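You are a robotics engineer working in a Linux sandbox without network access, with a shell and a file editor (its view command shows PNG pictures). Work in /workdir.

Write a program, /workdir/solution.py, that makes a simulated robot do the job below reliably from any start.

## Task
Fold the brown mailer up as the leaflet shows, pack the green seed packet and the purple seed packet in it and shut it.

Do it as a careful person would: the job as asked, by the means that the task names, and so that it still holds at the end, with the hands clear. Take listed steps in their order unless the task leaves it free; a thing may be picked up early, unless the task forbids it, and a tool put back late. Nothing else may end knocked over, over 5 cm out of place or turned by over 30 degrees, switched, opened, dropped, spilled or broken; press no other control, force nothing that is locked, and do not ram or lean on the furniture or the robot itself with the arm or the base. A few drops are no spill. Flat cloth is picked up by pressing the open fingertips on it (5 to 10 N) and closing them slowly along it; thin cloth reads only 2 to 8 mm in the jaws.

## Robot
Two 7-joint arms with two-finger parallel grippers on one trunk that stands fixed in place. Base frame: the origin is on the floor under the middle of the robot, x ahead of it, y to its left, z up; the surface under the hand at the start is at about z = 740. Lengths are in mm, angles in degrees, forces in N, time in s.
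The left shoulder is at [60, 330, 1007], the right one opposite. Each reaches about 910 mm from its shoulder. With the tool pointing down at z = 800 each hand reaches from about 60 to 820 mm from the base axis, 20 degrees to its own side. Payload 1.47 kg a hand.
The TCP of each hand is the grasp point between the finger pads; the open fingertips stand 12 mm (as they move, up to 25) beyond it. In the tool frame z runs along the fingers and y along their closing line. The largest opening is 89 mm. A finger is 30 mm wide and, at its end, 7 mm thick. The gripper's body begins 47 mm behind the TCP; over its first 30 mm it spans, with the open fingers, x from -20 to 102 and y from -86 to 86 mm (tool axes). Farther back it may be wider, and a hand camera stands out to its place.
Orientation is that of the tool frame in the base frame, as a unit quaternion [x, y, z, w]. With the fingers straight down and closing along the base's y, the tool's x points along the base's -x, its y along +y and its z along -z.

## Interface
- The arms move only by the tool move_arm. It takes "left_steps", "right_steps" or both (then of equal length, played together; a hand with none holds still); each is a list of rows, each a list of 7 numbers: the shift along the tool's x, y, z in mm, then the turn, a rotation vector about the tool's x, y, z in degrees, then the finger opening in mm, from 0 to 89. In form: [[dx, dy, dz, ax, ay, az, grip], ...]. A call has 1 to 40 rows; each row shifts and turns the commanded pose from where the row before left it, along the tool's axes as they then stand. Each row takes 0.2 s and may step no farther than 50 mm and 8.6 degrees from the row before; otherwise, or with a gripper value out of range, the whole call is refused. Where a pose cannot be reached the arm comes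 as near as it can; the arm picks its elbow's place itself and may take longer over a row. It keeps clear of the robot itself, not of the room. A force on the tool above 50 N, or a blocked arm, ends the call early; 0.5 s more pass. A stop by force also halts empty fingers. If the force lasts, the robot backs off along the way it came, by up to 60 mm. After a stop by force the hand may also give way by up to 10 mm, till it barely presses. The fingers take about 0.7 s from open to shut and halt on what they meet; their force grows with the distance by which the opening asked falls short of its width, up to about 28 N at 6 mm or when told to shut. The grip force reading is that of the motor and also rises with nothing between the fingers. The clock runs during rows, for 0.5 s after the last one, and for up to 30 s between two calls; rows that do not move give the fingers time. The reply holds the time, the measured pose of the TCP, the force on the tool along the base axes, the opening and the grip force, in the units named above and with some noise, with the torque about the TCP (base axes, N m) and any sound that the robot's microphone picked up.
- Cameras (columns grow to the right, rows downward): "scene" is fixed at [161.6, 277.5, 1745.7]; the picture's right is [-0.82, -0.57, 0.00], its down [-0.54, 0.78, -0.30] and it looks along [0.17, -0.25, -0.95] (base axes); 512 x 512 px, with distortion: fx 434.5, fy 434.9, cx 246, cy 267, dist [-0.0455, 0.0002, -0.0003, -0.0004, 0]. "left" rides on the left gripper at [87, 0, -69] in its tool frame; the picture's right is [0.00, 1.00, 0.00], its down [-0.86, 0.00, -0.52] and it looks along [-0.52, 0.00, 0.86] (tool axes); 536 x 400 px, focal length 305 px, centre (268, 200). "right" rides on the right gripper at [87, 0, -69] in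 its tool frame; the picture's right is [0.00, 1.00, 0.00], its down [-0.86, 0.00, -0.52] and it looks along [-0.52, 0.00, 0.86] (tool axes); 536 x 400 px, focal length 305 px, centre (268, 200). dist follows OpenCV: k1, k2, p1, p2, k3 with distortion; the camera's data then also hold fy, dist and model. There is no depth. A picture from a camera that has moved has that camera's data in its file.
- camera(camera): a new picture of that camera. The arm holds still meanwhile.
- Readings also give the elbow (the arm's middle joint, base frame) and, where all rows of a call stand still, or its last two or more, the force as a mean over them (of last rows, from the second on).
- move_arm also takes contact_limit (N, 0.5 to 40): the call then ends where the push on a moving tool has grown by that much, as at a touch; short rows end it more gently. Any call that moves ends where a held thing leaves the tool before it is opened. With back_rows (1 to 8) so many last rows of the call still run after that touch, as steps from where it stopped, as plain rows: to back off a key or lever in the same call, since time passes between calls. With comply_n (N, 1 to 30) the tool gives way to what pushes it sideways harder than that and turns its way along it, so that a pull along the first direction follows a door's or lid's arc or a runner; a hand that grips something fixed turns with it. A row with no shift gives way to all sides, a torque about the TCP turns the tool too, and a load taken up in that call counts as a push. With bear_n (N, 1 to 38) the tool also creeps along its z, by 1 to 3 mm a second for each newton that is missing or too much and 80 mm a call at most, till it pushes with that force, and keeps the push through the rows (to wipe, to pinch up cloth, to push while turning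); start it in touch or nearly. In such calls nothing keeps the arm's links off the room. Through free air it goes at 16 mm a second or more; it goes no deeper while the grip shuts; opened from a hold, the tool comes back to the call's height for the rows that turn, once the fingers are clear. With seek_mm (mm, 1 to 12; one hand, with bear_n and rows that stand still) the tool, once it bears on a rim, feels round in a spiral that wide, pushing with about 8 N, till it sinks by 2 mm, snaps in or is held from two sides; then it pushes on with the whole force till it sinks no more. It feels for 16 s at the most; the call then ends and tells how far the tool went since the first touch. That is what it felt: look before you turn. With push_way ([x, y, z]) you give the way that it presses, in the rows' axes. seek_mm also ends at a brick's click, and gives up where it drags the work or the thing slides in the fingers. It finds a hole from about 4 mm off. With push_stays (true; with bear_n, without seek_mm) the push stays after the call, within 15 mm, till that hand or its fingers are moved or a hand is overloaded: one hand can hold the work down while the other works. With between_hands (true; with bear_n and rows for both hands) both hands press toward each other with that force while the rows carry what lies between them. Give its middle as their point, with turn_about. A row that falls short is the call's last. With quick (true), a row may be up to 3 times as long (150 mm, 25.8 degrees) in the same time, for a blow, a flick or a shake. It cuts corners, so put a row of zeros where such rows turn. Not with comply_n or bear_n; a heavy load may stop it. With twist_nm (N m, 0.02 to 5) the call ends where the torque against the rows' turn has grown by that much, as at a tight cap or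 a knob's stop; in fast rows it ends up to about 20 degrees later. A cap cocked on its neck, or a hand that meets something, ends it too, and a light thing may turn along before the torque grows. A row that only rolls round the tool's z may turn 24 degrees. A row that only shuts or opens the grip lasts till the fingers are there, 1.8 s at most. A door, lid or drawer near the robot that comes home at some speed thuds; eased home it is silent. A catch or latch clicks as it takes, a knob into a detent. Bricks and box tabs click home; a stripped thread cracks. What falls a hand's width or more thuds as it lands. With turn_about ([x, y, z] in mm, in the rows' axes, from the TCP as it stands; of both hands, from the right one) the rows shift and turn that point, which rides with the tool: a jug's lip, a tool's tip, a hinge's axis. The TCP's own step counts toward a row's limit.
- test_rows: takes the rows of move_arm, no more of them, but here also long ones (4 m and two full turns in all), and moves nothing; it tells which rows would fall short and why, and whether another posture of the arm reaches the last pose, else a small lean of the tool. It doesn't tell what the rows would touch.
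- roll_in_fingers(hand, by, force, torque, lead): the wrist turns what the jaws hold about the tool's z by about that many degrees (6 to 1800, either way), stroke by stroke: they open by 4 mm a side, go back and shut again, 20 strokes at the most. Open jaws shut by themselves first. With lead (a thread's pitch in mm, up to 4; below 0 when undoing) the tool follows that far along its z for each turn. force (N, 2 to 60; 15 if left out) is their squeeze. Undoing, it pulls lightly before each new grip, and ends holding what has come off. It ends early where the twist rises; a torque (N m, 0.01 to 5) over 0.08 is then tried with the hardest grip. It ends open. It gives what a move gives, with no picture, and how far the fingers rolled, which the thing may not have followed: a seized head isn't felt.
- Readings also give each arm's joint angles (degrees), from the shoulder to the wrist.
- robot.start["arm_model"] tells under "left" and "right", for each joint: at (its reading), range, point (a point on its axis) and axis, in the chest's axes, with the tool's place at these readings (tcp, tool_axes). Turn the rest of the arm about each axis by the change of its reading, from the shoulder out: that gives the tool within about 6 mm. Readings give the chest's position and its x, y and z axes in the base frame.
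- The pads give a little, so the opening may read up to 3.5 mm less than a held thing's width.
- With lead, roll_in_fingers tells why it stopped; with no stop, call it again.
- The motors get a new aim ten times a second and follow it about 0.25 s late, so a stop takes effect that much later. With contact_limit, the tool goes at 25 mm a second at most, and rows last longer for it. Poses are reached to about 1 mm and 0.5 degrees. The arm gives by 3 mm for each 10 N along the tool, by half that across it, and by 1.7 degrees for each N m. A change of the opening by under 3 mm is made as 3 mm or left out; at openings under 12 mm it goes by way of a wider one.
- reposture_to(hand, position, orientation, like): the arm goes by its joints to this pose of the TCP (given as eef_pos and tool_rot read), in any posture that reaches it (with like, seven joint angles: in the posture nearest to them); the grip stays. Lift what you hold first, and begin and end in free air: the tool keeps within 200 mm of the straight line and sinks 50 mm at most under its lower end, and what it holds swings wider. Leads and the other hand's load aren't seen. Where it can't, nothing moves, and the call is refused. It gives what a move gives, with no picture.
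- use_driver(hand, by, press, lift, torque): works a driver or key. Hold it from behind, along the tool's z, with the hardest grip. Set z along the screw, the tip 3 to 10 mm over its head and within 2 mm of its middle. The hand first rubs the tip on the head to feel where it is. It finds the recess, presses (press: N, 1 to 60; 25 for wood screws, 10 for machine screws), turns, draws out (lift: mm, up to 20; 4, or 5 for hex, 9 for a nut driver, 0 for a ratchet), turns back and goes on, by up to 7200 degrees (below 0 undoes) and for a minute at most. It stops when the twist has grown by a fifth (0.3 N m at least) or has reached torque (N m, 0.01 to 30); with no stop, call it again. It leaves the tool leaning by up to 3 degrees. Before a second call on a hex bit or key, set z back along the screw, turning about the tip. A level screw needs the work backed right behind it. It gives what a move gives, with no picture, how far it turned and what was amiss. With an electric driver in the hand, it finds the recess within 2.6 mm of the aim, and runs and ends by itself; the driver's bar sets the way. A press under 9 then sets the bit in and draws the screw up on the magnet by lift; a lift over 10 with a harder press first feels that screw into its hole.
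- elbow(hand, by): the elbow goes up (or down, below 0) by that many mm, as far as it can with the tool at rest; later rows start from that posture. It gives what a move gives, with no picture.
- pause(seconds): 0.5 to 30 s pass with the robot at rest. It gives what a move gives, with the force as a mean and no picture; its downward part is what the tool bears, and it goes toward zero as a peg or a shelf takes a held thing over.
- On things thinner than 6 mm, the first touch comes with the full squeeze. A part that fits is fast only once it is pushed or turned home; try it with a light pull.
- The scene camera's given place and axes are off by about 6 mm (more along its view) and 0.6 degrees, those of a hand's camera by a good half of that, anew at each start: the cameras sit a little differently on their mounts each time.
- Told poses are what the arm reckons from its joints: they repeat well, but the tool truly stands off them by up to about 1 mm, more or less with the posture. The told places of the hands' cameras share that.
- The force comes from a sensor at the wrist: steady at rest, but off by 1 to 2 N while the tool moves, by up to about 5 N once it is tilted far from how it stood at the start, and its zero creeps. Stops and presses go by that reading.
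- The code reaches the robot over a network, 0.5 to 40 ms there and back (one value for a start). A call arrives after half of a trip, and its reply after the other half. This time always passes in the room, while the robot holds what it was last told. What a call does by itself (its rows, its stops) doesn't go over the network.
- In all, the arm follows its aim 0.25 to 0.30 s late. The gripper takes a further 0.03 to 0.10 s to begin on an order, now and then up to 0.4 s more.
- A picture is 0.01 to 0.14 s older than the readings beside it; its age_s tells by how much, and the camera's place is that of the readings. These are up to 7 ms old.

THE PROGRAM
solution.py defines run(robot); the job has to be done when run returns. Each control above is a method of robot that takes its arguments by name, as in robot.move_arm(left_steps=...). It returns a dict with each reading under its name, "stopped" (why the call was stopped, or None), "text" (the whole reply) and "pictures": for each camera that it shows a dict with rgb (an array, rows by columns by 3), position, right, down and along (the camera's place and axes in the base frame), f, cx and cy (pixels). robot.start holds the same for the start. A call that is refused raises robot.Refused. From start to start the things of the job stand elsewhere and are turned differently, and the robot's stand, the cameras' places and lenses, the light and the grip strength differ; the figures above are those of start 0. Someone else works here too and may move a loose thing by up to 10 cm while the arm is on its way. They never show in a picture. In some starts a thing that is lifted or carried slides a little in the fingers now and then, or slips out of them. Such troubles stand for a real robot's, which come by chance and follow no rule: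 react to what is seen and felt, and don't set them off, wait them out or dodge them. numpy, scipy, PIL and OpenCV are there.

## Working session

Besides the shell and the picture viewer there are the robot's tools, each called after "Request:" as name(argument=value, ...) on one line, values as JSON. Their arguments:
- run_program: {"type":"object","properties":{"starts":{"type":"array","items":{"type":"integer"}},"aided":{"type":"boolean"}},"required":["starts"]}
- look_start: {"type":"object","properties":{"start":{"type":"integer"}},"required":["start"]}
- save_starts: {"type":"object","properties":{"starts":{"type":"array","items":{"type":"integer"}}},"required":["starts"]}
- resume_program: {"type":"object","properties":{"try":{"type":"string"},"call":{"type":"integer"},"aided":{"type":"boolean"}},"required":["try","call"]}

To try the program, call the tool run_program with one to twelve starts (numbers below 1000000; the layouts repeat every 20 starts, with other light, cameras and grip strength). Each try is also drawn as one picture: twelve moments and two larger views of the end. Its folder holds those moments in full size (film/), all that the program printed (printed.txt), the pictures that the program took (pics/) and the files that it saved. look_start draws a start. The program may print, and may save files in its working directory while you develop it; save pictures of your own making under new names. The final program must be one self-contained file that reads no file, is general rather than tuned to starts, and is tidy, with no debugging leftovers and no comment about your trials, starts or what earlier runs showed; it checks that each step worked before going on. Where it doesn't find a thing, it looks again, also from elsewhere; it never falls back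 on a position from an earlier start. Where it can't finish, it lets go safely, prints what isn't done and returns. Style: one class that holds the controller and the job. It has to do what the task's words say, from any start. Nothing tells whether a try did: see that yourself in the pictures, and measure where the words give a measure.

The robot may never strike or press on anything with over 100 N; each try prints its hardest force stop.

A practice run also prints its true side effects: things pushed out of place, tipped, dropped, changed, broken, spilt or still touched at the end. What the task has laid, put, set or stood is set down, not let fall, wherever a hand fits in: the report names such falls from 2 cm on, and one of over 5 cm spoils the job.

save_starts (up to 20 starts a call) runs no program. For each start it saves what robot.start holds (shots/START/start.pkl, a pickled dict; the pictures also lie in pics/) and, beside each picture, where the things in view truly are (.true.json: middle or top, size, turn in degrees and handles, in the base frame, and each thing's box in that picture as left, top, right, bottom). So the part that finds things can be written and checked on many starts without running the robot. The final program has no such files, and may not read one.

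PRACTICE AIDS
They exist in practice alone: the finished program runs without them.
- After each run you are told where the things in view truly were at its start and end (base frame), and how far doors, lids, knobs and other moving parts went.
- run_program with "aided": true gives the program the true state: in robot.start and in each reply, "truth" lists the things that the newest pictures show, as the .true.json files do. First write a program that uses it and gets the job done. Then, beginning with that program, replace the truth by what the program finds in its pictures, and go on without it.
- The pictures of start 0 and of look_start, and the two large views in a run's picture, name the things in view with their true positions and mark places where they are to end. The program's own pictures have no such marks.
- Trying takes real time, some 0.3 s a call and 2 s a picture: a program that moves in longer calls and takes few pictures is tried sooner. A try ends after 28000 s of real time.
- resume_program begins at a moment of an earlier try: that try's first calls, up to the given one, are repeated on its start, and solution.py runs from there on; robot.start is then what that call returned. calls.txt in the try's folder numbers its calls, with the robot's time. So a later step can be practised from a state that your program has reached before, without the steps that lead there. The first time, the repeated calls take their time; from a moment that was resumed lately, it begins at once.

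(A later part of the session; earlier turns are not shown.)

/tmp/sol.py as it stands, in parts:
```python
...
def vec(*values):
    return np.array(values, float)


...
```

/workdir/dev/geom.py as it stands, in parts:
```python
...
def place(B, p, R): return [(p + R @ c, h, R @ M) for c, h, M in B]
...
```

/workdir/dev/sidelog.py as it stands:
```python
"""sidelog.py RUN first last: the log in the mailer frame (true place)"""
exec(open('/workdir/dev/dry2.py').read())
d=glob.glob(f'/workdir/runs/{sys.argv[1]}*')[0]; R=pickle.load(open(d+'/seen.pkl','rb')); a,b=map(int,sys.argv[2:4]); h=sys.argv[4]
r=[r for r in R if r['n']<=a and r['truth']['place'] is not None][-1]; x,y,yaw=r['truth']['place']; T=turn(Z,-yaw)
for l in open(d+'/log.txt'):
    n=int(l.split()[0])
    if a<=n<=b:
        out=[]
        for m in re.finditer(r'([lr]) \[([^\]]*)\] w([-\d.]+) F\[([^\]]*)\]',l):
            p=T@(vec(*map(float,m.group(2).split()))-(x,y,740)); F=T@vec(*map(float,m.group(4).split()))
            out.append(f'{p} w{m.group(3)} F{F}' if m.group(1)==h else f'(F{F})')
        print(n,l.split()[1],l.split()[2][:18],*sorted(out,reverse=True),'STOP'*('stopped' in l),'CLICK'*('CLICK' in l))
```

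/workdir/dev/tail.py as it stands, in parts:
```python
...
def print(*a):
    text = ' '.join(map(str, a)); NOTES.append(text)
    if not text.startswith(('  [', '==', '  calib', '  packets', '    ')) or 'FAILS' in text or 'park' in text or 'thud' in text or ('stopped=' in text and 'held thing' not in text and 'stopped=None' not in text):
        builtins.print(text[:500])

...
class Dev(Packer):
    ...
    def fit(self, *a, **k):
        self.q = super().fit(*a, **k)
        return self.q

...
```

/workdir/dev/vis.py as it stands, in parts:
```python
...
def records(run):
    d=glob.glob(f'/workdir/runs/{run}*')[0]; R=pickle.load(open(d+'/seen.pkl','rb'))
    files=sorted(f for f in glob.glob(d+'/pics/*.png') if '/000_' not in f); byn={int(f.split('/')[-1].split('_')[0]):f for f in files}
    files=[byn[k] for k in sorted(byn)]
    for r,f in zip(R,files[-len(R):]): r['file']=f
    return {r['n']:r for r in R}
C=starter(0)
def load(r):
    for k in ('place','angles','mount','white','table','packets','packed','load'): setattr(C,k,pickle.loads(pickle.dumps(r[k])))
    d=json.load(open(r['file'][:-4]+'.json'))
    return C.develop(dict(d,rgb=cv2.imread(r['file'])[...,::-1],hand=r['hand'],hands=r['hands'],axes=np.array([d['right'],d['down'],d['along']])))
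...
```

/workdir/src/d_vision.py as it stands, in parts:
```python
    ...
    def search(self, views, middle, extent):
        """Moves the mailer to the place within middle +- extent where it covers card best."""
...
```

Request:
run_program(starts=[115,101,103,105,108,110], aided=true)

```text
start 115: the program ran to its end; ended at 1239 s after 786 calls; force stops 1, the hardest at 50 N; side effects: none; picture: runs/059_start115/film.png
truly, at the start (base frame, mm): brown mailer middle [470.0, 44.0, 741.0], turned -29.0 degrees; seed packet middle [634.0, -220.0, 749.0], turned 38.0 degrees; brown mailer inside top [472.0, 48.0, 743.0], turned -29.0 degrees; seed packet middle [344.0, -164.0, 749.0], turned 121.0 degrees; brown mailer left outer wall middle [375.0, 97.0, 741.0], turned to -0.0 degrees (shut 90.0, open 0.0); brown mailer left wall top middle [345.0, 114.0, 741.0], turned to -0.0 degrees (shut 90.0, open 0.0); brown mailer left inner wall middle [316.0, 130.0, 741.0], turned to -0.0 degrees (shut 90.0, open 0.0); brown mailer left back ear middle [424.0, 159.0, 741.0], turned to 0.0 degrees (shut 90.0, open 0.0); brown mailer left front ear middle [348.0, 23.0, 741.0], turned to -0.0 degrees (shut 90.0, open 0.0); brown mailer back wall middle [509.0, 114.0, 741.0], turned to -0.0 degrees (shut 90.0, open 0.0); brown mailer front wall middle [431.0, -25.0, 741.0], turned to 0.0 degrees (shut 90.0, open 0.0); drive brush middle [486.0, -373.0, 769.0], turned -90.0 degrees; divider middle [445.0, 311.0, 789.0], turned 0.0 degrees; brown mailer left lid wing middle [469.0, 225.0, 741.0], turned to 0.0 degrees (shut 90.0, open 0.0); brown mailer right front ear middle [516.0, -71.0, 741.0], turned to -0.0 degrees (shut 90.0, open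 0.0); brown mailer lid middle [547.0, 182.0, 741.0], turned to -0.0 degrees (shut 90.0, open 0.0)
truly, at the end (base frame, mm): brown mailer middle [435.0, 67.0, 741.0], turned -81.0 degrees; seed packet middle [437.0, 68.0, 752.0], turned 99.0 degrees; brown mailer inside top [439.0, 68.0, 743.0], turned -81.0 degrees; seed packet middle [439.0, 68.0, 770.0], turned -81.0 degrees; short slat middle [445.0, 413.0, 770.0], turned 0.0 degrees; divider middle [445.0, 311.0, 789.0], turned 0.0 degrees; short slat middle [445.0, 379.0, 770.0], turned 0.0 degrees; short slat middle [445.0, 345.0, 770.0], turned 0.0 degrees; short brush middle [470.0, -441.0, 769.0], turned -90.0 degrees; drive brush middle [486.0, -373.0, 769.0], turned -90.0 degrees; bearing keeper middle [307.0, -556.0, 758.0], turned 0.0 degrees; bearing keeper middle [359.0, -556.0, 758.0], turned 0.0 degrees; short slat holder middle [445.0, 379.0, 750.0], turned -90.0 degrees; roller rest middle [470.0, -406.0, 747.0], turned -90.0 degrees; splash guard middle [366.0, -690.0, 790.0], turned -90.0 degrees; brusher frame middle [507.0, -593.0, 791.0], turned -90.0 degrees
truly, parts that move: brown mailer left outer wall turns from 90 (shut) to 0 (open) degrees: -0 at the start, -0 to 90.5 on the way, 89.6 at the end; brown mailer left wall top turns from 90 (shut) to 0 (open) degrees: -0 at the start, -0 to 99.4 on the way, 93.5 at the end; brown mailer left inner wall turns from 90 (shut) to 0 (open) degrees: -0 at the start, -0.1 to 111.3 on the way, 85.8 at the end; brown mailer left back ear turns from 90 (shut) to 0 (open) degrees: 0 at the start, -27.8 to 158 on the way, 89.4 at the end; brown mailer left front ear turns from 90 (shut) to 0 (open) degrees: -0 at the start, -39.1 to 164.1 on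 the way, 89.7 at the end; brown mailer back wall turns from 90 (shut) to 0 (open) degrees: -0 at the start, -0 to 147.9 on the way, 91.1 at the end; brown mailer front wall turns from 90 (shut) to 0 (open) degrees: 0 at the start, 0 to 149.4 on the way, 89.3 at the end; brown mailer left lid wing turns from 90 (shut) to 0 (open) degrees: 0 at the start, 0 to 162 on the way, 94.1 at the end
fold the front wall up: the right hand finds no free way
  [200] lift_edge<<genexpr>: stopped=stopped in row 1 (left hand): the force on the tool passed its limit at 50 N (the readings are from after the stop); the commanded pose is now the measured one  
fold the front wall up: stopped in row 1 (left hand): the force on the tool passed its limit at 50 N (the readings are from after the stop); the commanded pose is now the measured one
ALL DONE t=1239 cpu=31

start 101: the program ran to its end; ended at 211 s after 139 calls; force stops 1, the hardest at 50 N; side effects: seed box is still touched; seed box front is still touched; seed box lid is still touched; picture: runs/059_start101/film.png
truly, at the start (base frame, mm): brown mailer middle [348.0, 59.0, 741.0], turned -101.0 degrees; seed packet middle [435.0, -174.0, 749.0], turned 148.0 degrees; brown mailer inside top [352.0, 58.0, 743.0], turned -101.0 degrees; seed packet middle [543.0, -213.0, 749.0], turned -51.0 degrees; brown mailer left back ear middle [443.0, 139.0, 741.0], turned to 0.0 degrees (shut 90.0, open 0.0); brown mailer left lid wing middle [519.0, 117.0, 741.0], turned to 0.0 degrees (shut 90.0, open 0.0); brown mailer back wall middle [426.0, 44.0, 741.0], turned to -0.0 degrees (shut 90.0, open 0.0); brown mailer left outer wall middle [369.0, 166.0, 741.0], turned to -0.0 degrees (shut 90.0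, open 0.0); brown mailer lid middle [503.0, 29.0, 741.0], turned to -0.0 degrees (shut 90.0, open 0.0); brown mailer left wall top middle [375.0, 199.0, 741.0], turned to -0.0 degrees (shut 90.0, open 0.0); divider middle [395.0, 311.0, 789.0], turned 0.0 degrees; brown mailer left inner wall middle [381.0, 232.0, 741.0], turned to -0.0 degrees (shut 90.0, open 0.0); brown mailer tuck flap middle [576.0, 15.0, 741.0], turned to -0.0 degrees (shut 90.0, open 0.0); brown mailer left front ear middle [290.0, 168.0, 741.0], turned to -0.0 degrees (shut 90.0, open 0.0); brown mailer right back ear middle [407.0, -50.0, 741.0], turned to 0.0 degrees (shut 90.0, open 0.0); brown mailer right lid wing middle [486.0, -58.0, 741.0], turned to 0.0 degrees (shut 90.0, open 0.0)
truly, at the end (base frame, mm): brown mailer middle [359.0, 55.0, 741.0], turned -100.0 degrees; seed packet middle [435.0, -174.0, 749.0], turned 148.0 degrees; brown mailer inside top [363.0, 54.0, 743.0], turned -100.0 degrees; seed packet middle [543.0, -213.0, 749.0], turned -51.0 degrees; brown mailer front wall middle [336.0, 59.0, 759.0], turned to 145.3 degrees (shut 90.0, open 0.0); brown mailer back wall middle [438.0, 41.0, 741.0], turned to 0.0 degrees (shut 90.0, open 0.0); brown mailer left front ear middle [346.0, 153.0, 765.0], turned to -22.8 degrees (shut 90.0, open 0.0); brown mailer right front ear middle [314.0, -33.0, 765.0], turned to -22.8 degrees (shut 90.0, open 0.0); brown mailer left back ear middle [453.0, 136.0, 742.0], turned to 0.1 degrees (shut 90.0, open 0.0); brown mailer right back ear middle [420.0, -53.0, 742.0], turned to 0.1 degrees (shut 90.0, open 0.0); brown mailer left outer wall middle [378.0, 162.0, 742.0], turned to 0.1 degrees (shut 90.0, open 0.0); brown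 mailer right outer wall middle [341.0, -53.0, 742.0], turned to 0.1 degrees (shut 90.0, open 0.0); brown mailer lid middle [515.0, 28.0, 741.0], turned to -0.0 degrees (shut 90.0, open 0.0); brown mailer left wall top middle [384.0, 196.0, 742.0], turned to -0.0 degrees (shut 90.0, open 0.0); brown mailer left lid wing middle [529.0, 116.0, 742.0], turned to 0.0 degrees (shut 90.0, open 0.0); brown mailer right lid wing middle [499.0, -60.0, 742.0], turned to 0.1 degrees (shut 90.0, open 0.0)
truly, parts that move: brown mailer left back ear turns from 90 (shut) to 0 (open) degrees: 0 at the start, 0 to 0.1 on the way, 0.1 at the end; brown mailer left lid wing turns from 90 (shut) to 0 (open) degrees: 0 at the start, 0 to 0 on the way, 0 at the end; brown mailer back wall turns from 90 (shut) to 0 (open) degrees: -0 at the start, -0 to -0 on the way, 0 at the end; brown mailer left outer wall turns from 90 (shut) to 0 (open) degrees: -0 at the start, -0 to 0.5 on the way, 0.1 at the end; brown mailer lid turns from 90 (shut) to 0 (open) degrees: -0 at the start, -0 to -0 on the way, -0 at the end; brown mailer left wall top turns from 90 (shut) to 0 (open) degrees: -0 at the start, -0 to -0 on the way, -0 at the end; brown mailer left inner wall turns from 90 (shut) to 0 (open) degrees: -0 at the start, -0 to -0 on the way, -0 at the end; brown mailer tuck flap turns from 90 (shut) to 0 (open) degrees: -0 at the start, -0 to 0.1 on the way, 0.1 at the end
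  [54] lift_edge<<genexpr>: stopped=stopped in row 1 (left hand): the force on the tool passed its limit at 50 N (the readings are from after the stop); the commanded pose is now the measured one  
fold the front wall up: stopped in row 1 (left hand): the force on the tool passed its limit at 50 N (the readings are from after the stop); the commanded pose is now the measured one
fold the front wall up: the front wall stands at 33 degrees only
fold the front wall up: there is no room on the table for this step
fold the front wall up: there is no room on the table for this step
fold the front wall up: 35 is not a number from 0.5 to 30
too many failures

start 103: the program ran to its end; ended at 1182 s after 745 calls; force stops 0; side effects: none; picture: runs/059_start103/film.png
truly, at the start (base frame, mm): brown mailer middle [352.0, 25.0, 741.0], turned -54.0 degrees; seed packet middle [311.0, -290.0, 749.0], turned 109.0 degrees; brown mailer inside top [355.0, 28.0, 743.0], turned -54.0 degrees; seed packet middle [497.0, -255.0, 749.0], turned 69.0 degrees; short brush middle [420.0, -441.0, 769.0], turned -90.0 degrees; drive brush middle [436.0, -373.0, 769.0], turned -90.0 degrees; roller rest middle [420.0, -406.0, 747.0], turned -90.0 degrees; brusher frame middle [457.0, -593.0, 791.0], turned -90.0 degrees; brusher leaflet middle [694.0, -593.0, 873.0], turned -90.0 degrees; brown mailer right back ear middle [472.0, -7.0, 741.0], turned to 0.0 degrees (shut 90.0, open 0.0); brown mailer back wall middle [417.0, 72.0, 741.0], turned to -0.0 degrees (shut 90.0, open 0.0); brown mailer right lid wing middle [532.0, 46.0, 741.0], turned to 0.0 degrees (shut 90.0, open 0.0); brown mailer lid middle [479.0, 118.0, 741.0], turned to -0.0 degrees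 (shut 90.0, open 0.0); bearing keeper middle [309.0, -556.0, 758.0], turned 0.0 degrees; brown mailer right outer wall middle [416.0, -63.0, 741.0], turned to -0.0 degrees (shut 90.0, open 0.0); mailer leaflet middle [712.0, 50.0, 873.0], turned -90.0 degrees
truly, at the end (base frame, mm): brown mailer middle [447.0, -36.0, 741.0], turned -99.0 degrees; short slat middle [395.0, 413.0, 770.0], turned 0.0 degrees; short slat middle [395.0, 447.0, 770.0], turned 0.0 degrees; divider middle [395.0, 311.0, 789.0], turned 0.0 degrees; short slat middle [395.0, 379.0, 770.0], turned 0.0 degrees; short brush middle [420.0, -441.0, 769.0], turned -90.0 degrees; short slat middle [395.0, 345.0, 770.0], turned 0.0 degrees; drive brush middle [436.0, -373.0, 769.0], turned -90.0 degrees; short slat holder middle [395.0, 379.0, 750.0], turned -90.0 degrees; roller rest middle [420.0, -406.0, 747.0], turned -90.0 degrees; bearing keeper middle [309.0, -556.0, 758.0], turned 0.0 degrees; bearing keeper middle [257.0, -556.0, 758.0], turned 0.0 degrees; brusher frame middle [457.0, -593.0, 791.0], turned -90.0 degrees; splash guard middle [316.0, -690.0, 790.0], turned -90.0 degrees; fittings board middle [285.0, -668.0, 752.0], turned -90.0 degrees; brown mailer right wall top middle [435.0, -110.0, 802.0], turned to 92.1 degrees (shut 90.0, open 0.0)
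truly, parts that move: brown mailer right back ear turns from 90 (shut) to 0 (open) degrees: 0 at the start, -27.8 to 157.9 on the way, 89.8 at the end; brown mailer back wall turns from 90 (shut) to 0 (open) degrees: -0 at the start, -0 to 148.2 on the way, 91.1 at the end; brown mailer right lid wing turns from 90 (shut) to 0 (open) degrees: 0 at the start, 0 to 162.5 on the way, 94.6 at the end; brown mailer lid turns from 90 (shut) to 0 (open) degrees: -0 at the start, -88.9 to 91.5 on the way, 91.5 at the end; brown mailer right outer wall turns from 90 (shut) to 0 (open) degrees: -0 at the start, -0.2 to 90.5 on the way, 89.6 at the end; brown mailer left lid wing turns from 90 (shut) to 0 (open) degrees: 0 at the start, 0 to 166.3 on the way, 95.4 at the end; brown mailer right inner wall turns from 90 (shut) to 0 (open) degrees: -0 at the start, -0 to 114.8 on the way, 87.2 at the end; brown mailer right wall top turns from 90 (shut) to 0 (open) degrees: -0 at the start, -0.7 to 99.3 on the way, 92.1 at the end
pack the green packet: the fingers missed the green packet
pack the purple packet: the packet slipped out of the fingers
ALL DONE t=1182 cpu=32

start 105: the program ran to its end; ended at 1180 s after 691 calls; force stops 0; side effects: none; picture: runs/059_start105/film.png
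truly, at the start (base frame, mm): brown mailer middle [425.0, 211.0, 741.0], turned -58.0 degrees; seed packet middle [438.0, -33.0, 749.0], turned -47.0 degrees; brown mailer inside top [429.0, 213.0, 743.0], turned -58.0 degrees; seed packet middle [561.0, -67.0, 749.0], turned 110.0 degrees; drive brush middle [486.0, -173.0, 769.0], turned -90.0 degrees; brown mailer right inner wall middle [518.0, 62.0, 741.0], turned to -0.0 degrees (shut 90.0, open 0.0); brown mailer right wall top middle [501.0, 90.0, 741.0], turned to -0.0 degrees (shut 90.0, open 0.0); brown mailer right front ear middle [410.0, 88.0, 741.0], turned to -0.0 degrees (shut 90.0, open 0.0); short brush middle [470.0, -241.0, 769.0], turned -90.0 degrees; roller rest middle [470.0, -206.0, 747.0], turned -90.0 degrees; brown mailer right outer wall middle [483.0, 119.0, 741.0], turned to -0.0 degrees (shut 90.0, open 0.0); brown mailer left outer wall middle [367.0, 304.0, 741.0], turned to -0.0 degrees (shut 90.0, open 0.0); brown mailer front wall middle [358.0, 169.0, 741.0], turned to 0.0 degrees (shut 90.0, open 0.0); brown mailer left front ear middle [308.0, 252.0, 741.0], turned to -0.0 degrees (shut 90.0, open 0.0); brown mailer back wall middle [493.0, 253.0, 741.0], turned to -0.0 degrees (shut 90.0, open 0.0); brown mailer left back ear middle [440.0, 334.0, 741.0], turned to 0.0 degrees (shut 90.0, open 0.0)
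truly, at the end (base frame, mm): brown mailer middle [432.0, -39.0, 741.0], turned -49.0 degrees; seed packet middle [410.0, -25.0, 752.0], turned 131.0 degrees; brown mailer inside top [435.0, -36.0, 743.0], turned -49.0 degrees; seed packet middle [399.0, -12.0, 770.0], turned -49.0 degrees; brown mailer tuck flap middle [521.0, 38.0, 903.0], turned to 7.8 degrees (shut 90.0, open 0.0); brown mailer left lid wing middle [433.0, 50.0, 854.0], turned to 89.3 degrees (shut 90.0, open 0.0); brown mailer lid middle [490.0, 11.0, 841.0], turned to -36.1 degrees (shut 90.0, open 0.0); brown mailer right lid wing middle [520.0, -52.0, 854.0], turned to 89.3 degrees (shut 90.0, open 0.0); brown mailer left wall top middle [383.0, 18.0, 802.0], turned to 92.9 degrees (shut 90.0, open 0.0); brown mailer right wall top middle [481.0, -96.0, 802.0], turned to 91.5 degrees (shut 90.0, open 0.0); brown mailer back wall middle [469.0, -7.0, 772.0], turned to 90.1 degrees (shut 90.0, open 0.0); brown mailer left inner wall middle [385.0, 15.0, 772.0], turned to 86.4 degrees (shut 90.0, open 0.0); brown mailer front wall middle [395.0, -71.0, 772.0], turned to 90.1 degrees (shut 90.0, open 0.0); brown mailer left outer wall middle [381.0, 21.0, 772.0], turned to 89.6 degrees (shut 90.0, open 0.0); brown mailer left front ear middle [362.0, 0.0, 770.0], turned to 89.4 degrees (shut 90.0, open 0.0); brown mailer right inner wall middle [478.0, -93.0, 773.0], turned to 87.9 degrees (shut 90.0, open 0.0)
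truly, parts that move: brown mailer right inner wall turns from 90 (shut) to 0 (open) degrees: -0 at the start, -0.1 to 109.9 on the way, 87.9 at the end; brown mailer right wall top turns from 90 (shut) to 0 (open) degrees: -0 at the start, -0.6 to 99.9 on the way, 91.5 at the end; brown mailer right front ear turns from 90 (shut) to 0 (open) degrees: -0 at the start, -35.3 to 156 on the way, 89.4 at the end; brown mailer right outer wall turns from 90 (shut) to 0 (open) degrees: -0 at the start, -0.1 to 90.5 on the way, 89.5 at the end; brown mailer left outer wall turns from 90 (shut) to 0 (open) degrees: -0 at the start, -0 to 90.6 on the way, 89.6 at the end; brown mailer front wall turns from 90 (shut) to 0 (open) degrees: 0 at the start, 0 to 146.8 on the way, 90.1 at the end; brown mailer left front ear turns from 90 (shut) to 0 (open) degrees: -0 at the start, -27.9 to 159.8 on the way, 89.4 at the end; brown mailer back wall turns from 90 (shut) to 0 (open) degrees: -0 at the start, -0 to 145.9 on the way, 90.1 at the end
shut the lid: the lid stands at 60 degrees only
shut the lid: the fingers missed the flap
shut the lid: a pose is out of reach
backing off: a pose is out of reach
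shut the lid: it found no way there; nothing moved
  [685] r FAILS q=0.16 at [426.5  94.5   5.1] err [ -5.5 133.5 -35.9] F=45/8 L=47/-36 RWi=120/89 BW=86/90
  [688] r FAILS q=0.14 at [426.5  94.5   5.1] err [ -5.5 133.5 -35.9] F=45/8 L=47/-36 RWi=120/89 BW=86/90
  [691] r FAILS q=0.00 at [426.5  94.5   5.1] err [ -5.5 133.5 -35.9] F=45/8 L=47/-36 RWi=120/89 BW=86/90
shut the lid: the mailer is not seen as it should be
too many failures

start 108: the program ran to its end; ended at 1090 s after 625 calls; force stops 1, the hardest at 50 N; side effects: seed box front is still touched; picture: runs/059_start108/film.png
truly, at the start (base frame, mm): brown mailer middle [431.0, 212.0, 741.0], turned -83.0 degrees; seed packet middle [424.0, -56.0, 749.0], turned -110.0 degrees; brown mailer inside top [435.0, 212.0, 743.0], turned -83.0 degrees; seed packet middle [561.0, -26.0, 749.0], turned -49.0 degrees; drive brush middle [486.0, -173.0, 769.0], turned -90.0 degrees; short brush middle [470.0, -241.0, 769.0], turned -90.0 degrees; roller rest middle [470.0, -206.0, 747.0], turned -90.0 degrees; brown mailer right inner wall middle [452.0, 37.0, 741.0], turned to -0.0 degrees (shut 90.0, open 0.0); divider middle [445.0, 511.0, 789.0], turned 0.0 degrees; brown mailer right wall top middle [448.0, 70.0, 741.0], turned to -0.0 degrees (shut 90.0, open 0.0); brown mailer left back ear middle [497.0, 317.0, 741.0], turned to 0.0 degrees (shut 90.0, open 0.0); brown mailer left wall top middle [414.0, 354.0, 741.0], turned to -0.0 degrees (shut 90.0, open 0.0); brown mailer left inner wall middle [410.0, 386.0, 741.0], turned to -0.0 degrees (shut 90.0, open 0.0); brown mailer left outer wall middle [418.0, 320.0, 741.0], turned to -0.0 degrees (shut 90.0, open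 0.0); brown mailer left lid wing middle [576.0, 319.0, 741.0], turned to 0.0 degrees (shut 90.0, open 0.0); brown mailer right outer wall middle [444.0, 103.0, 741.0], turned to -0.0 degrees (shut 90.0, open 0.0)
truly, at the end (base frame, mm): brown mailer middle [389.0, 130.0, 742.0], turned -99.0 degrees; seed packet middle [434.0, -59.0, 749.0], turned -117.0 degrees; brown mailer inside top [393.0, 129.0, 743.0], turned -99.0 degrees; seed packet middle [561.0, -26.0, 749.0], turned -49.0 degrees; brown mailer front wall middle [341.0, 138.0, 772.0], turned to 90.0 degrees (shut 90.0, open 0.0); brown mailer left inner wall middle [401.0, 200.0, 773.0], turned to 91.0 degrees (shut 90.0, open 0.0); brown mailer left wall top middle [401.0, 204.0, 803.0], turned to 88.3 degrees (shut 90.0, open 0.0); brown mailer left outer wall middle [402.0, 208.0, 772.0], turned to 89.5 degrees (shut 90.0, open 0.0); brown mailer left back ear middle [429.0, 200.0, 771.0], turned to 89.4 degrees (shut 90.0, open 0.0); brown mailer tuck flap middle [439.0, 122.0, 924.0], turned to 0.0 degrees (shut 90.0, open 0.0); brown mailer back wall middle [438.0, 122.0, 772.0], turned to 89.6 degrees (shut 90.0, open 0.0); brown mailer left lid wing middle [452.0, 210.0, 850.0], turned to 0.8 degrees (shut 90.0, open 0.0); brown mailer lid middle [438.0, 122.0, 850.0], turned to -0.0 degrees (shut 90.0, open 0.0); brown mailer right front ear middle [350.0, 60.0, 771.0], turned to 89.6 degrees (shut 90.0, open 0.0); brown mailer right back ear middle [405.0, 53.0, 771.0], turned to 92.5 degrees (shut 90.0, open 0.0); brown mailer right lid wing middle [424.0, 34.0, 850.0], turned to 0.5 degrees (shut 90.0, open 0.0)
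truly, parts that move: brown mailer right inner wall turns from 90 (shut) to 0 (open) degrees: -0 at the start, -0 to 122.9 on the way, 72.6 at the end; brown mailer right wall top turns from 90 (shut) to 0 (open) degrees: -0 at the start, -2.4 to 98.7 on the way, 56 at the end; brown mailer left back ear turns from 90 (shut) to 0 (open) degrees: 0 at the start, -21.8 to 159.3 on the way, 89.4 at the end; brown mailer left wall top turns from 90 (shut) to 0 (open) degrees: -0 at the start, -0.1 to 99.5 on the way, 88.3 at the end; brown mailer left inner wall turns from 90 (shut) to 0 (open) degrees: -0 at the start, -0 to 110.9 on the way, 91 at the end; brown mailer left outer wall turns from 90 (shut) to 0 (open) degrees: -0 at the start, -0 to 90.6 on the way, 89.5 at the end; brown mailer left lid wing turns from 90 (shut) to 0 (open) degrees: 0 at the start, 0 to 7.1 on the way, 0.8 at the end; brown mailer right outer wall turns from 90 (shut) to 0 (open) degrees: -0 at the start, -0 to 90.9 on the way, 20.3 at the end
fold the front wall up: a pose is out of reach
backing off: a pose is out of reach
  [75] l FAILS q=0.41 at [437.1 211.4   7. ] err [ 2.1 -0.6  0. ] LFE=0/-13 RFE=0/-13
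  [104] l FAILS q=0.00 at [403.1 204.6  20. ] err [ 3.1 -2.4  1. ] FW=88/82 RFE=0/-13 LFE=0/-13
fold the second side: the right side springs open again
  [496] travel<look<drag_tab_down<fold_side: stopped=stopped in row 6 (left hand): the force on the tool passed its limit at 50 N (the readings are from after the stop); the commanded pose is now the measured one  
fold the second side: stopped in row 6 (left hand): the force on the tool passed its limit at 50 N (the readings are from after the stop); the commanded pose is now the measured one
fold the second side: the right side springs open again
fold the second side: the right side springs open again
too many failures

start 110: the program ran to its end; ended at 214 s after 175 calls; force stops 0; side effects: none; picture: runs/059_start110/film.png
truly, at the start (base frame, mm): brown mailer middle [436.0, 16.0, 741.0], turned -103.0 degrees; seed packet middle [452.0, -254.0, 749.0], turned 145.0 degrees; brown mailer inside top [440.0, 15.0, 743.0], turned -103.0 degrees; seed packet middle [622.0, -222.0, 749.0], turned 75.0 degrees; brown mailer left outer wall middle [461.0, 122.0, 741.0], turned to -0.0 degrees (shut 90.0, open 0.0); brown mailer left wall top middle [468.0, 155.0, 741.0], turned to -0.0 degrees (shut 90.0, open 0.0); brown mailer left front ear middle [382.0, 128.0, 741.0], turned to -0.0 degrees (shut 90.0, open 0.0); brown mailer left back ear middle [534.0, 92.0, 741.0], turned to 0.0 degrees (shut 90.0, open 0.0); brown mailer left inner wall middle [476.0, 188.0, 741.0], turned to -0.0 degrees (shut 90.0, open 0.0); brown mailer front wall middle [359.0, 34.0, 741.0], turned to 0.0 degrees (shut 90.0, open 0.0); brown mailer back wall middle [513.0, -2.0, 741.0], turned to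 -0.0 degrees (shut 90.0, open 0.0); divider middle [495.0, 311.0, 789.0], turned 0.0 degrees; brown mailer left lid wing middle [609.0, 67.0, 741.0], turned to 0.0 degrees (shut 90.0, open 0.0); brown mailer lid middle [589.0, -20.0, 741.0], turned to -0.0 degrees (shut 90.0, open 0.0); brown mailer right outer wall middle [411.0, -90.0, 741.0], turned to -0.0 degrees (shut 90.0, open 0.0); brown mailer right front ear middle [338.0, -60.0, 741.0], turned to -0.0 degrees (shut 90.0, open 0.0)
truly, at the end (base frame, mm): brown mailer middle [436.0, 16.0, 741.0], turned -103.0 degrees; seed packet middle [452.0, -254.0, 749.0], turned 145.0 degrees; brown mailer inside top [440.0, 15.0, 743.0], turned -103.0 degrees; seed packet middle [622.0, -222.0, 749.0], turned 75.0 degrees; corner post middle [415.0, 526.0, 801.0], turned -180.0 degrees; short slat middle [495.0, 447.0, 770.0], turned 0.0 degrees; short slat middle [495.0, 413.0, 770.0], turned 0.0 degrees; short slat middle [495.0, 379.0, 770.0], turned 0.0 degrees; divider middle [495.0, 311.0, 789.0], turned 0.0 degrees; short slat middle [495.0, 345.0, 770.0], turned 0.0 degrees; brown mailer back wall middle [513.0, -2.0, 741.0], turned to -0.0 degrees (shut 90.0, open 0.0); short slat holder middle [495.0, 379.0, 750.0], turned -90.0 degrees; brown mailer left back ear middle [534.0, 92.0, 741.0], turned to 0.0 degrees (shut 90.0, open 0.0); brown mailer left outer wall middle [461.0, 122.0, 741.0], turned to -0.0 degrees (shut 90.0, open 0.0); brown mailer right back ear middle [490.0, -95.0, 741.0], turned to 0.0 degrees (shut 90.0, open 0.0); brown mailer lid middle [589.0, -20.0, 741.0], turned to -0.0 degrees (shut 90.0, open 0.0)
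truly, parts that move: brown mailer left outer wall turns from 90 (shut) to 0 (open) degrees: -0 at the start, -0 to -0 on the way, -0 at the end; brown mailer left wall top turns from 90 (shut) to 0 (open) degrees: -0 at the start, -0 to -0 on the way, -0 at the end; brown mailer left front ear turns from 90 (shut) to 0 (open) degrees: -0 at the start, -0 to -0 on the way, -0 at the end; brown mailer left back ear turns from 90 (shut) to 0 (open) degrees: 0 at the start, 0 to 0 on the way, 0 at the end; brown mailer left inner wall turns from 90 (shut) to 0 (open) degrees: -0 at the start, -0 to -0 on the way, -0 at the end; brown mailer front wall turns from 90 (shut) to 0 (open) degrees: 0 at the start, 0 to 0 on the way, 0 at the end; brown mailer back wall turns from 90 (shut) to 0 (open) degrees: -0 at the start, -0 to -0 on the way, -0 at the end; brown mailer left lid wing turns from 90 (shut) to 0 (open) degrees: 0 at the start, 0 to 0 on the way, 0 at the end
find the mailer: no flat mailer in sight
find the mailer: no flat mailer in sight
find the mailer: no flat mailer in sight
find the mailer: no flat mailer in sight
find the mailer: no flat mailer in sight
too many failures
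```

```bash
cd /workdir; ls runs/059_start110/pics | head -12; python - <<'E'
import cv2,glob,numpy as np
fs=sorted(f for f in glob.glob('/workdir/runs/059_start110/pics/*.png') if '/000_' not in f)[:4]
ims=[cv2.imread(f) for f in fs]
cv2.imwrite('/tmp/m.png',np.vstack([np.hstack(ims[:2]),np.hstack(ims[2:])]))
E
```

```text
000_left.json
000_left.png
000_right.json
000_right.png
000_scene.json
000_scene.png
007_right.json
007_right.png
010_right.json
010_right.png
013_left.json
013_left.png
```

View /tmp/m.png

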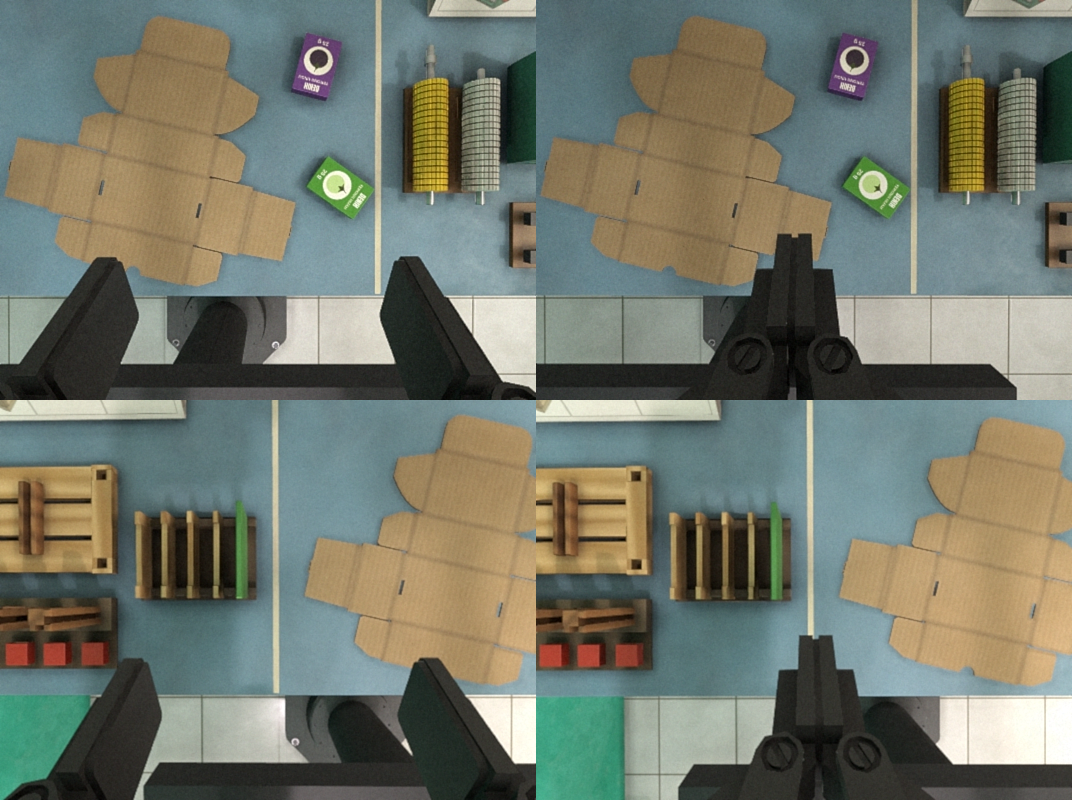

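```bash
cd /workdir; cat > /tmp/sv.py <<'E'
exec(open('/workdir/dev/vis.py').read().split("if __name__")[0])
R=records('059_start110'); ns=sorted(R)
for k in (0,4,8):
    rs=[R[n] for n in ns[k:k+4]]; views=[load(r) for r in rs]
    C.search(views[::2], vec(450, 50, 0), (280, 460, 180)); p=C.place.copy()
    q=C.fit(views[::2],(14,9,6)); print(p,C.place,q,[r['truth']['place'] for r in rs][0])
    C.place=vec(436,16,-13); print('   true start', C.fit(views[::2],(14,9,6)), C.place, [round(C.fit([v],(14,9,6)),2) for v in views[::2]])
E
python /tmp/sv.py
```

```text
[440.  20. -12.] [440.5  22.1 -13.2] 0.26147704590818366 [436.  16. -13.]
   true start 0.274 [440.4  21.6 -13.1] [np.float64(0.33), np.float64(0.39)]
[440.  20. -12.] [437.4  10.  -13. ] 0.34663341645885287 [436.  16. -13.]
   true start 0.3516209476309227 [437.4  10.  -13. ] [np.float64(0.64), np.float64(0.47)]
[440.  20. -12.] [440.1  22.5 -13.5] 0.3224043715846995 [436.  16. -13.]
   true start 0.3178082191780822 [440.1  22.4 -13.5] [np.float64(0.76), np.float64(0.36)]
```

```bash
cd /workdir; cut -c1-200 runs/059_start101/notes.txt; python dev/sidelog.py 059_start101 33 56 l;  python dev/sidelog.py 059_start115 186 201 l; grep -n "^19[5-9] \|^200 " runs/059_start115/log.txt | cut -c1-150
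```

```text
== 0 find the mailer call 0 t=0 cpu=0
  calibrated table 740.0 [-0.7 -3.9 -0.4 -0.2 -0.  -0.4] [-0.5 -0.2  6.8  0.1  0.   0.1] q=0.97 at [348.9  58.3 -10.8] err [ 0.9 -0.7  0.2] 
  packets {'green': array([ 434.5, -174.2,   57.6]), 'purple': array([ 541.2, -214.1,   39.8])} white {'left': array([0.9, 0.9, 0.8]), 'right': array([0.9, 0.9, 0.8])}
== 1 fold the front wall up call 31 t=46 cpu=2
  [36] l sees q=0.88 at [347.6  57.9 -11.2] err [-0.4 -1.1 -0.2] 
  [46] r sees q=0.91 at [348.9  58.6 -11. ] err [-0.1  0.6 -0. ] 
  [54] lift_edge<<genexpr>: stopped=stopped in row 1 (left hand): the force on the tool passed its limit at 50 N (the readings are from after the stop); the commanded pose is now the measured one  
fold the front wall up: stopped in row 1 (left hand): the force on the tool passed its limit at 50 N (the readings are from after the stop); the commanded pose is now the measured one
     after_stop:751 < move:736 < move:2063 < go:764 < nudge:772 < lift_edge:1486 < <genexpr>:1459 < fold_front:1459 [54]
  [61] r sees q=0.94 at [352.2  56.8 -10.6] err [ 0.2 -1.2  0.4] FW=30/-0
  [64] l sees q=0.60 at [350.6  54.2 -10.8] err [-1.4 -3.8  0.2] FW=30/-0
  [76] r sees q=0.65 at [352.5  57.7 -10.5] err [-0.5  0.7  0.5] FW=28/-0
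  [88] r sees q=0.91 at [353.1  55.9 -10.6] err [-0.9 -1.1  0.4] FW=33/-0 RFE=-10/0
fold the front wall up: the front wall stands at 33 degrees only
     check:1443 < fold_front:1470 [88]
  [94] r sees q=0.94 at [353.7  56.  -10.5] err [-0.3 -1.   0.5] RFE=-9/0 FW=0/-0 LFE=-14/0
fold the front wall up: there is no room on the table for this step
     station:1336 < fold_front:1451 [94]
  [99] r sees q=0.94 at [353.4  56.  -10.5] err [-0.6 -1.   0.5] RFE=-7/0 FW=0/-0 LFE=-10/0
fold the front wall up: there is no room on the table for this step
     station:1336 < fold_front:1451 [99]
  [102] r sees q=0.96 at [353.5  56.3 -10.5] err [-0.5 -0.7  0.5] RFE=-5/0 FW=0/-0 LFE=-6/0
  [107] l sees q=0.91 at [352.   56.7 -10.9] err [-2.  -0.3  0.1] 
  [117] r sees q=0.90 at [354.7  56.1 -10.7] err [-0.3  0.1 -0.7] 
fold the front wall up: 35 is not a number from 0.5 to 30
     _answer:53 < drive_home:1439 < fold_front:1465 [139]
too many failures
33 51s withdraw<travel<ho [-87.6 351.2 329.2] w0.0 F[0.1 0.1 0.2] (F[-0.1 -0.1 -0.2])  
35 56s travel<hover<hold< [41.8 -0.5 77.1] w88.9 F[-0.1  0.3 -0.1] (F[-0.1 -0.2  0.1])  
37 57s hold<fold_front [40.2  0.2 36.7] w88.9 F[-0.1 -0.1  0.2] (F[-0.2 -0.   0. ])  
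38 58s hold<fold_front [40.3 -0.2 24.2] w88.9 F[-0.3  0.   0.4] (F[-0.2 -0.1 -0.1]) STOP 
39 59s bear<hold [41.  -0.5 22.1] w88.9 F[-2.3  0.4  5.5] (F[-0.2 -0.2 -0.1])  
40 60s bear<hold [41.  -0.5 21.7] w88.9 F[-5.   1.1 14. ] (F[-0.3 -0.3 -0.2])  
41 61s bear<hold [41.  -0.8 21.3] w89.1 F[-6.1  1.4 21.5] (F[-0.1 -0.2 -0.1])  
42 62s bear<hold [40.9 -0.8 21.2] w89.1 F[-4.3  1.2 22.8] (F[-0.  -0.3 -0.2])  
44 66s travel<fold_front [41.  -0.9 21.2] w89.1 F[-4.4  1.  22.8] (F[0.2 0.  0.4])  
45 68s straighten<travel< [41.  -0.9 21.2] w89.1 F[-4.4  1.  22.7] (F[-0.2 -0.  -0.3])  
47 69s lift_edge<<genexpr [41.  -0.9 21.2] w89.1 F[-4.2  0.9 22.7] (F[ 0.3  0.2 -0.2])  
48 70s lift_edge<<genexpr [41.  -0.9 21.2] w89.1 F[-4.2  0.8 22.8] (F[ 0.1 -1.2  3.6])  
49 71s bear<lift_edge [41.  -0.9 21.2] w89.1 F[-4.1  1.1 22.6] (F[ 0.2 -1.1  3.2])  
50 72s lift_edge<<genexpr [41.  -0.9 21.2] w89.1 F[-4.1  0.9 22.8] (F[-1.6 -0.1  2.7])  
51 73s lift_edge<<genexpr [41.  -0.9 21.2] w89.1 F[-4.   0.8 22.5] (F[-3.8 -0.8  3. ])  
52 74s lift_edge<<genexpr [41.3 -0.9 21.2] w89.1 F[-3.5  0.8 22.5] (F[-6.7 -1.1  2.4])  
53 74s lift_edge<<genexpr [41.5 -0.9 21.2] w89.1 F[-2.7  0.8 21.7] (F[-8.8 -1.4  3.8])  
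54 75s lift_edge<<genexpr [42.8 -0.  21.8] w88.9 F[-0.1 -0.1  2.3] (F[-0.3  0.3  0.3]) STOP 
55 77s back_off<back_off [42.9 -0.  21.7] w88.9 F[-0.2  0.6  1.9] (F[ 0.   0.  -0.1])  
56 79s back_off<back_off [76.4 -0.3 92.8] w88.9 F[0. 0. 0.] (F[-0.   0.1 -0.2])  
186 237s bear<hold [40.1 -1.3 21.6] w89.3 F[-5.7  3.3 21.9] (F[ 0.3 -0.1 -0.2])  
187 238s bear<hold [40.1 -1.3 21.6] w89.3 F[-2.6  1.5 20.4] (F[ 0.5  0.1 -0.2])  
189 242s travel<fold_front [40.1 -1.3 21.6] w89.3 F[-2.7  0.8 20.1] (F[ 0.5  0.2 -0.4])  
191 244s lift_edge<<genexpr [40.1 -1.4 21.6] w89.3 F[-2.6  1.5 20.2] (F[ 0.7 -0.  -0.1])  
192 245s lift_edge<<genexpr [40.1 -1.4 21.6] w89.3 F[-2.5  1.4 20.2] (F[-0.2 -1.   3.6])  
193 246s bear<lift_edge [40.1 -1.4 21.6] w89.3 F[-2.5  1.4 20.4] (F[-0.1 -1.2  3.7])  
194 247s bear<lift_edge [40.1 -1.4 21.6] w89.3 F[-2.5  1.3 20.2] (F[-0.4 -1.1  4.1])  
195 248s bear<lift_edge [40.1 -1.4 21.6] w89.3 F[-2.6  1.4 20.3] (F[ 0.8 -0.4  2.2])  
196 248s lift_edge<<genexpr [40.1 -1.4 21.6] w89.3 F[-2.5  1.5 20.3] (F[-0.8  0.3  2.7])  
197 249s lift_edge<<genexpr [40.1 -1.4 21.6] w89.3 F[-2.4  1.3 20. ] (F[-2.2 -0.2  3.5])  
198 250s lift_edge<<genexpr [40.1 -1.4 21.6] w89.3 F[-2.4  1.3 20.3] (F[-4.2  1.   2.2])  
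199 251s lift_edge<<genexpr [40.1 -1.4 21.6] w89.3 F[-2.2  1.1 19.9] (F[-7.8  0.3  3.7])  
200 252s lift_edge<<genexpr [40.9 -1.3 22.2] w88.8 F[-1.3  0.8  0. ] (F[ 0.9 -0.2  1.2]) STOP 
201 254s back_off<back_off [40.9 -1.4 22.1] w88.8 F[-2.2  0.9  1.1] (F[ 0.4 -0.1 -0.2])  
142:195 248s bear<lift_edge l [482.1  48.7 761.6] w89.3 F[-2.7  1.3 20.3] | r [373.8  17.3 754.9] w88.8 F[ 0.8 -0.4  2.2]  
143:196 248s lift_edge<<genexpr> l [482.1  48.7 761.6] w89.3 F[-2.6  1.4 20.3] | r [378.8  17.1 754.7] w88.8 F[-0.8  0.3  2.7]  
144:197 249s lift_edge<<genexpr> l [482.1  48.7 761.6] w89.3 F[-2.5  1.2 20. ] | r [380.2  17.5 754.4] w88.8 F[-2.2 -0.3  3.5]  
145:198 250s lift_edge<<genexpr> l [482.1  48.7 761.6] w89.3 F[-2.5  1.2 20.3] | r [380.3  17.6 754.4] w88.8 F[-4.2  0.8  2.2]  
146:199 251s lift_edge<<genexpr> l [482.1  48.7 761.6] w89.3 F[-2.3  1.  19.9] | r [380.5  17.7 754.2] w89.3 F[-7.8 -0.1  3.7]  
147:200 252s lift_edge<<genexpr> l [482.9  48.8 762.2] w88.8 F[-1.3  0.7  0. ] | r [381.2  17.5 754.5] w88.8 F[ 0.9 -0.2  1.2] stopped in row 1 (left 
```

```bash
cd /workdir; ls; wc -l src/*; ls runs | tail -20
```

```text
dev
pics
runs
shots
solution.py
src
start0
  288 src/a_geometry.py
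  312 src/b_poses.py
  305 src/c_motion.py
  282 src/d2_finding.py
  164 src/d_vision.py
  606 src/e_job.py
 1957 total
051_start3
052_start3
053_start100
053_start109
053_start112
053_start117
054_start100
055_start0
056_start106
056_start112
056_start115
056_start120
057_start112
058_start112
059_start101
059_start103
059_start105
059_start108
059_start110
059_start115
```

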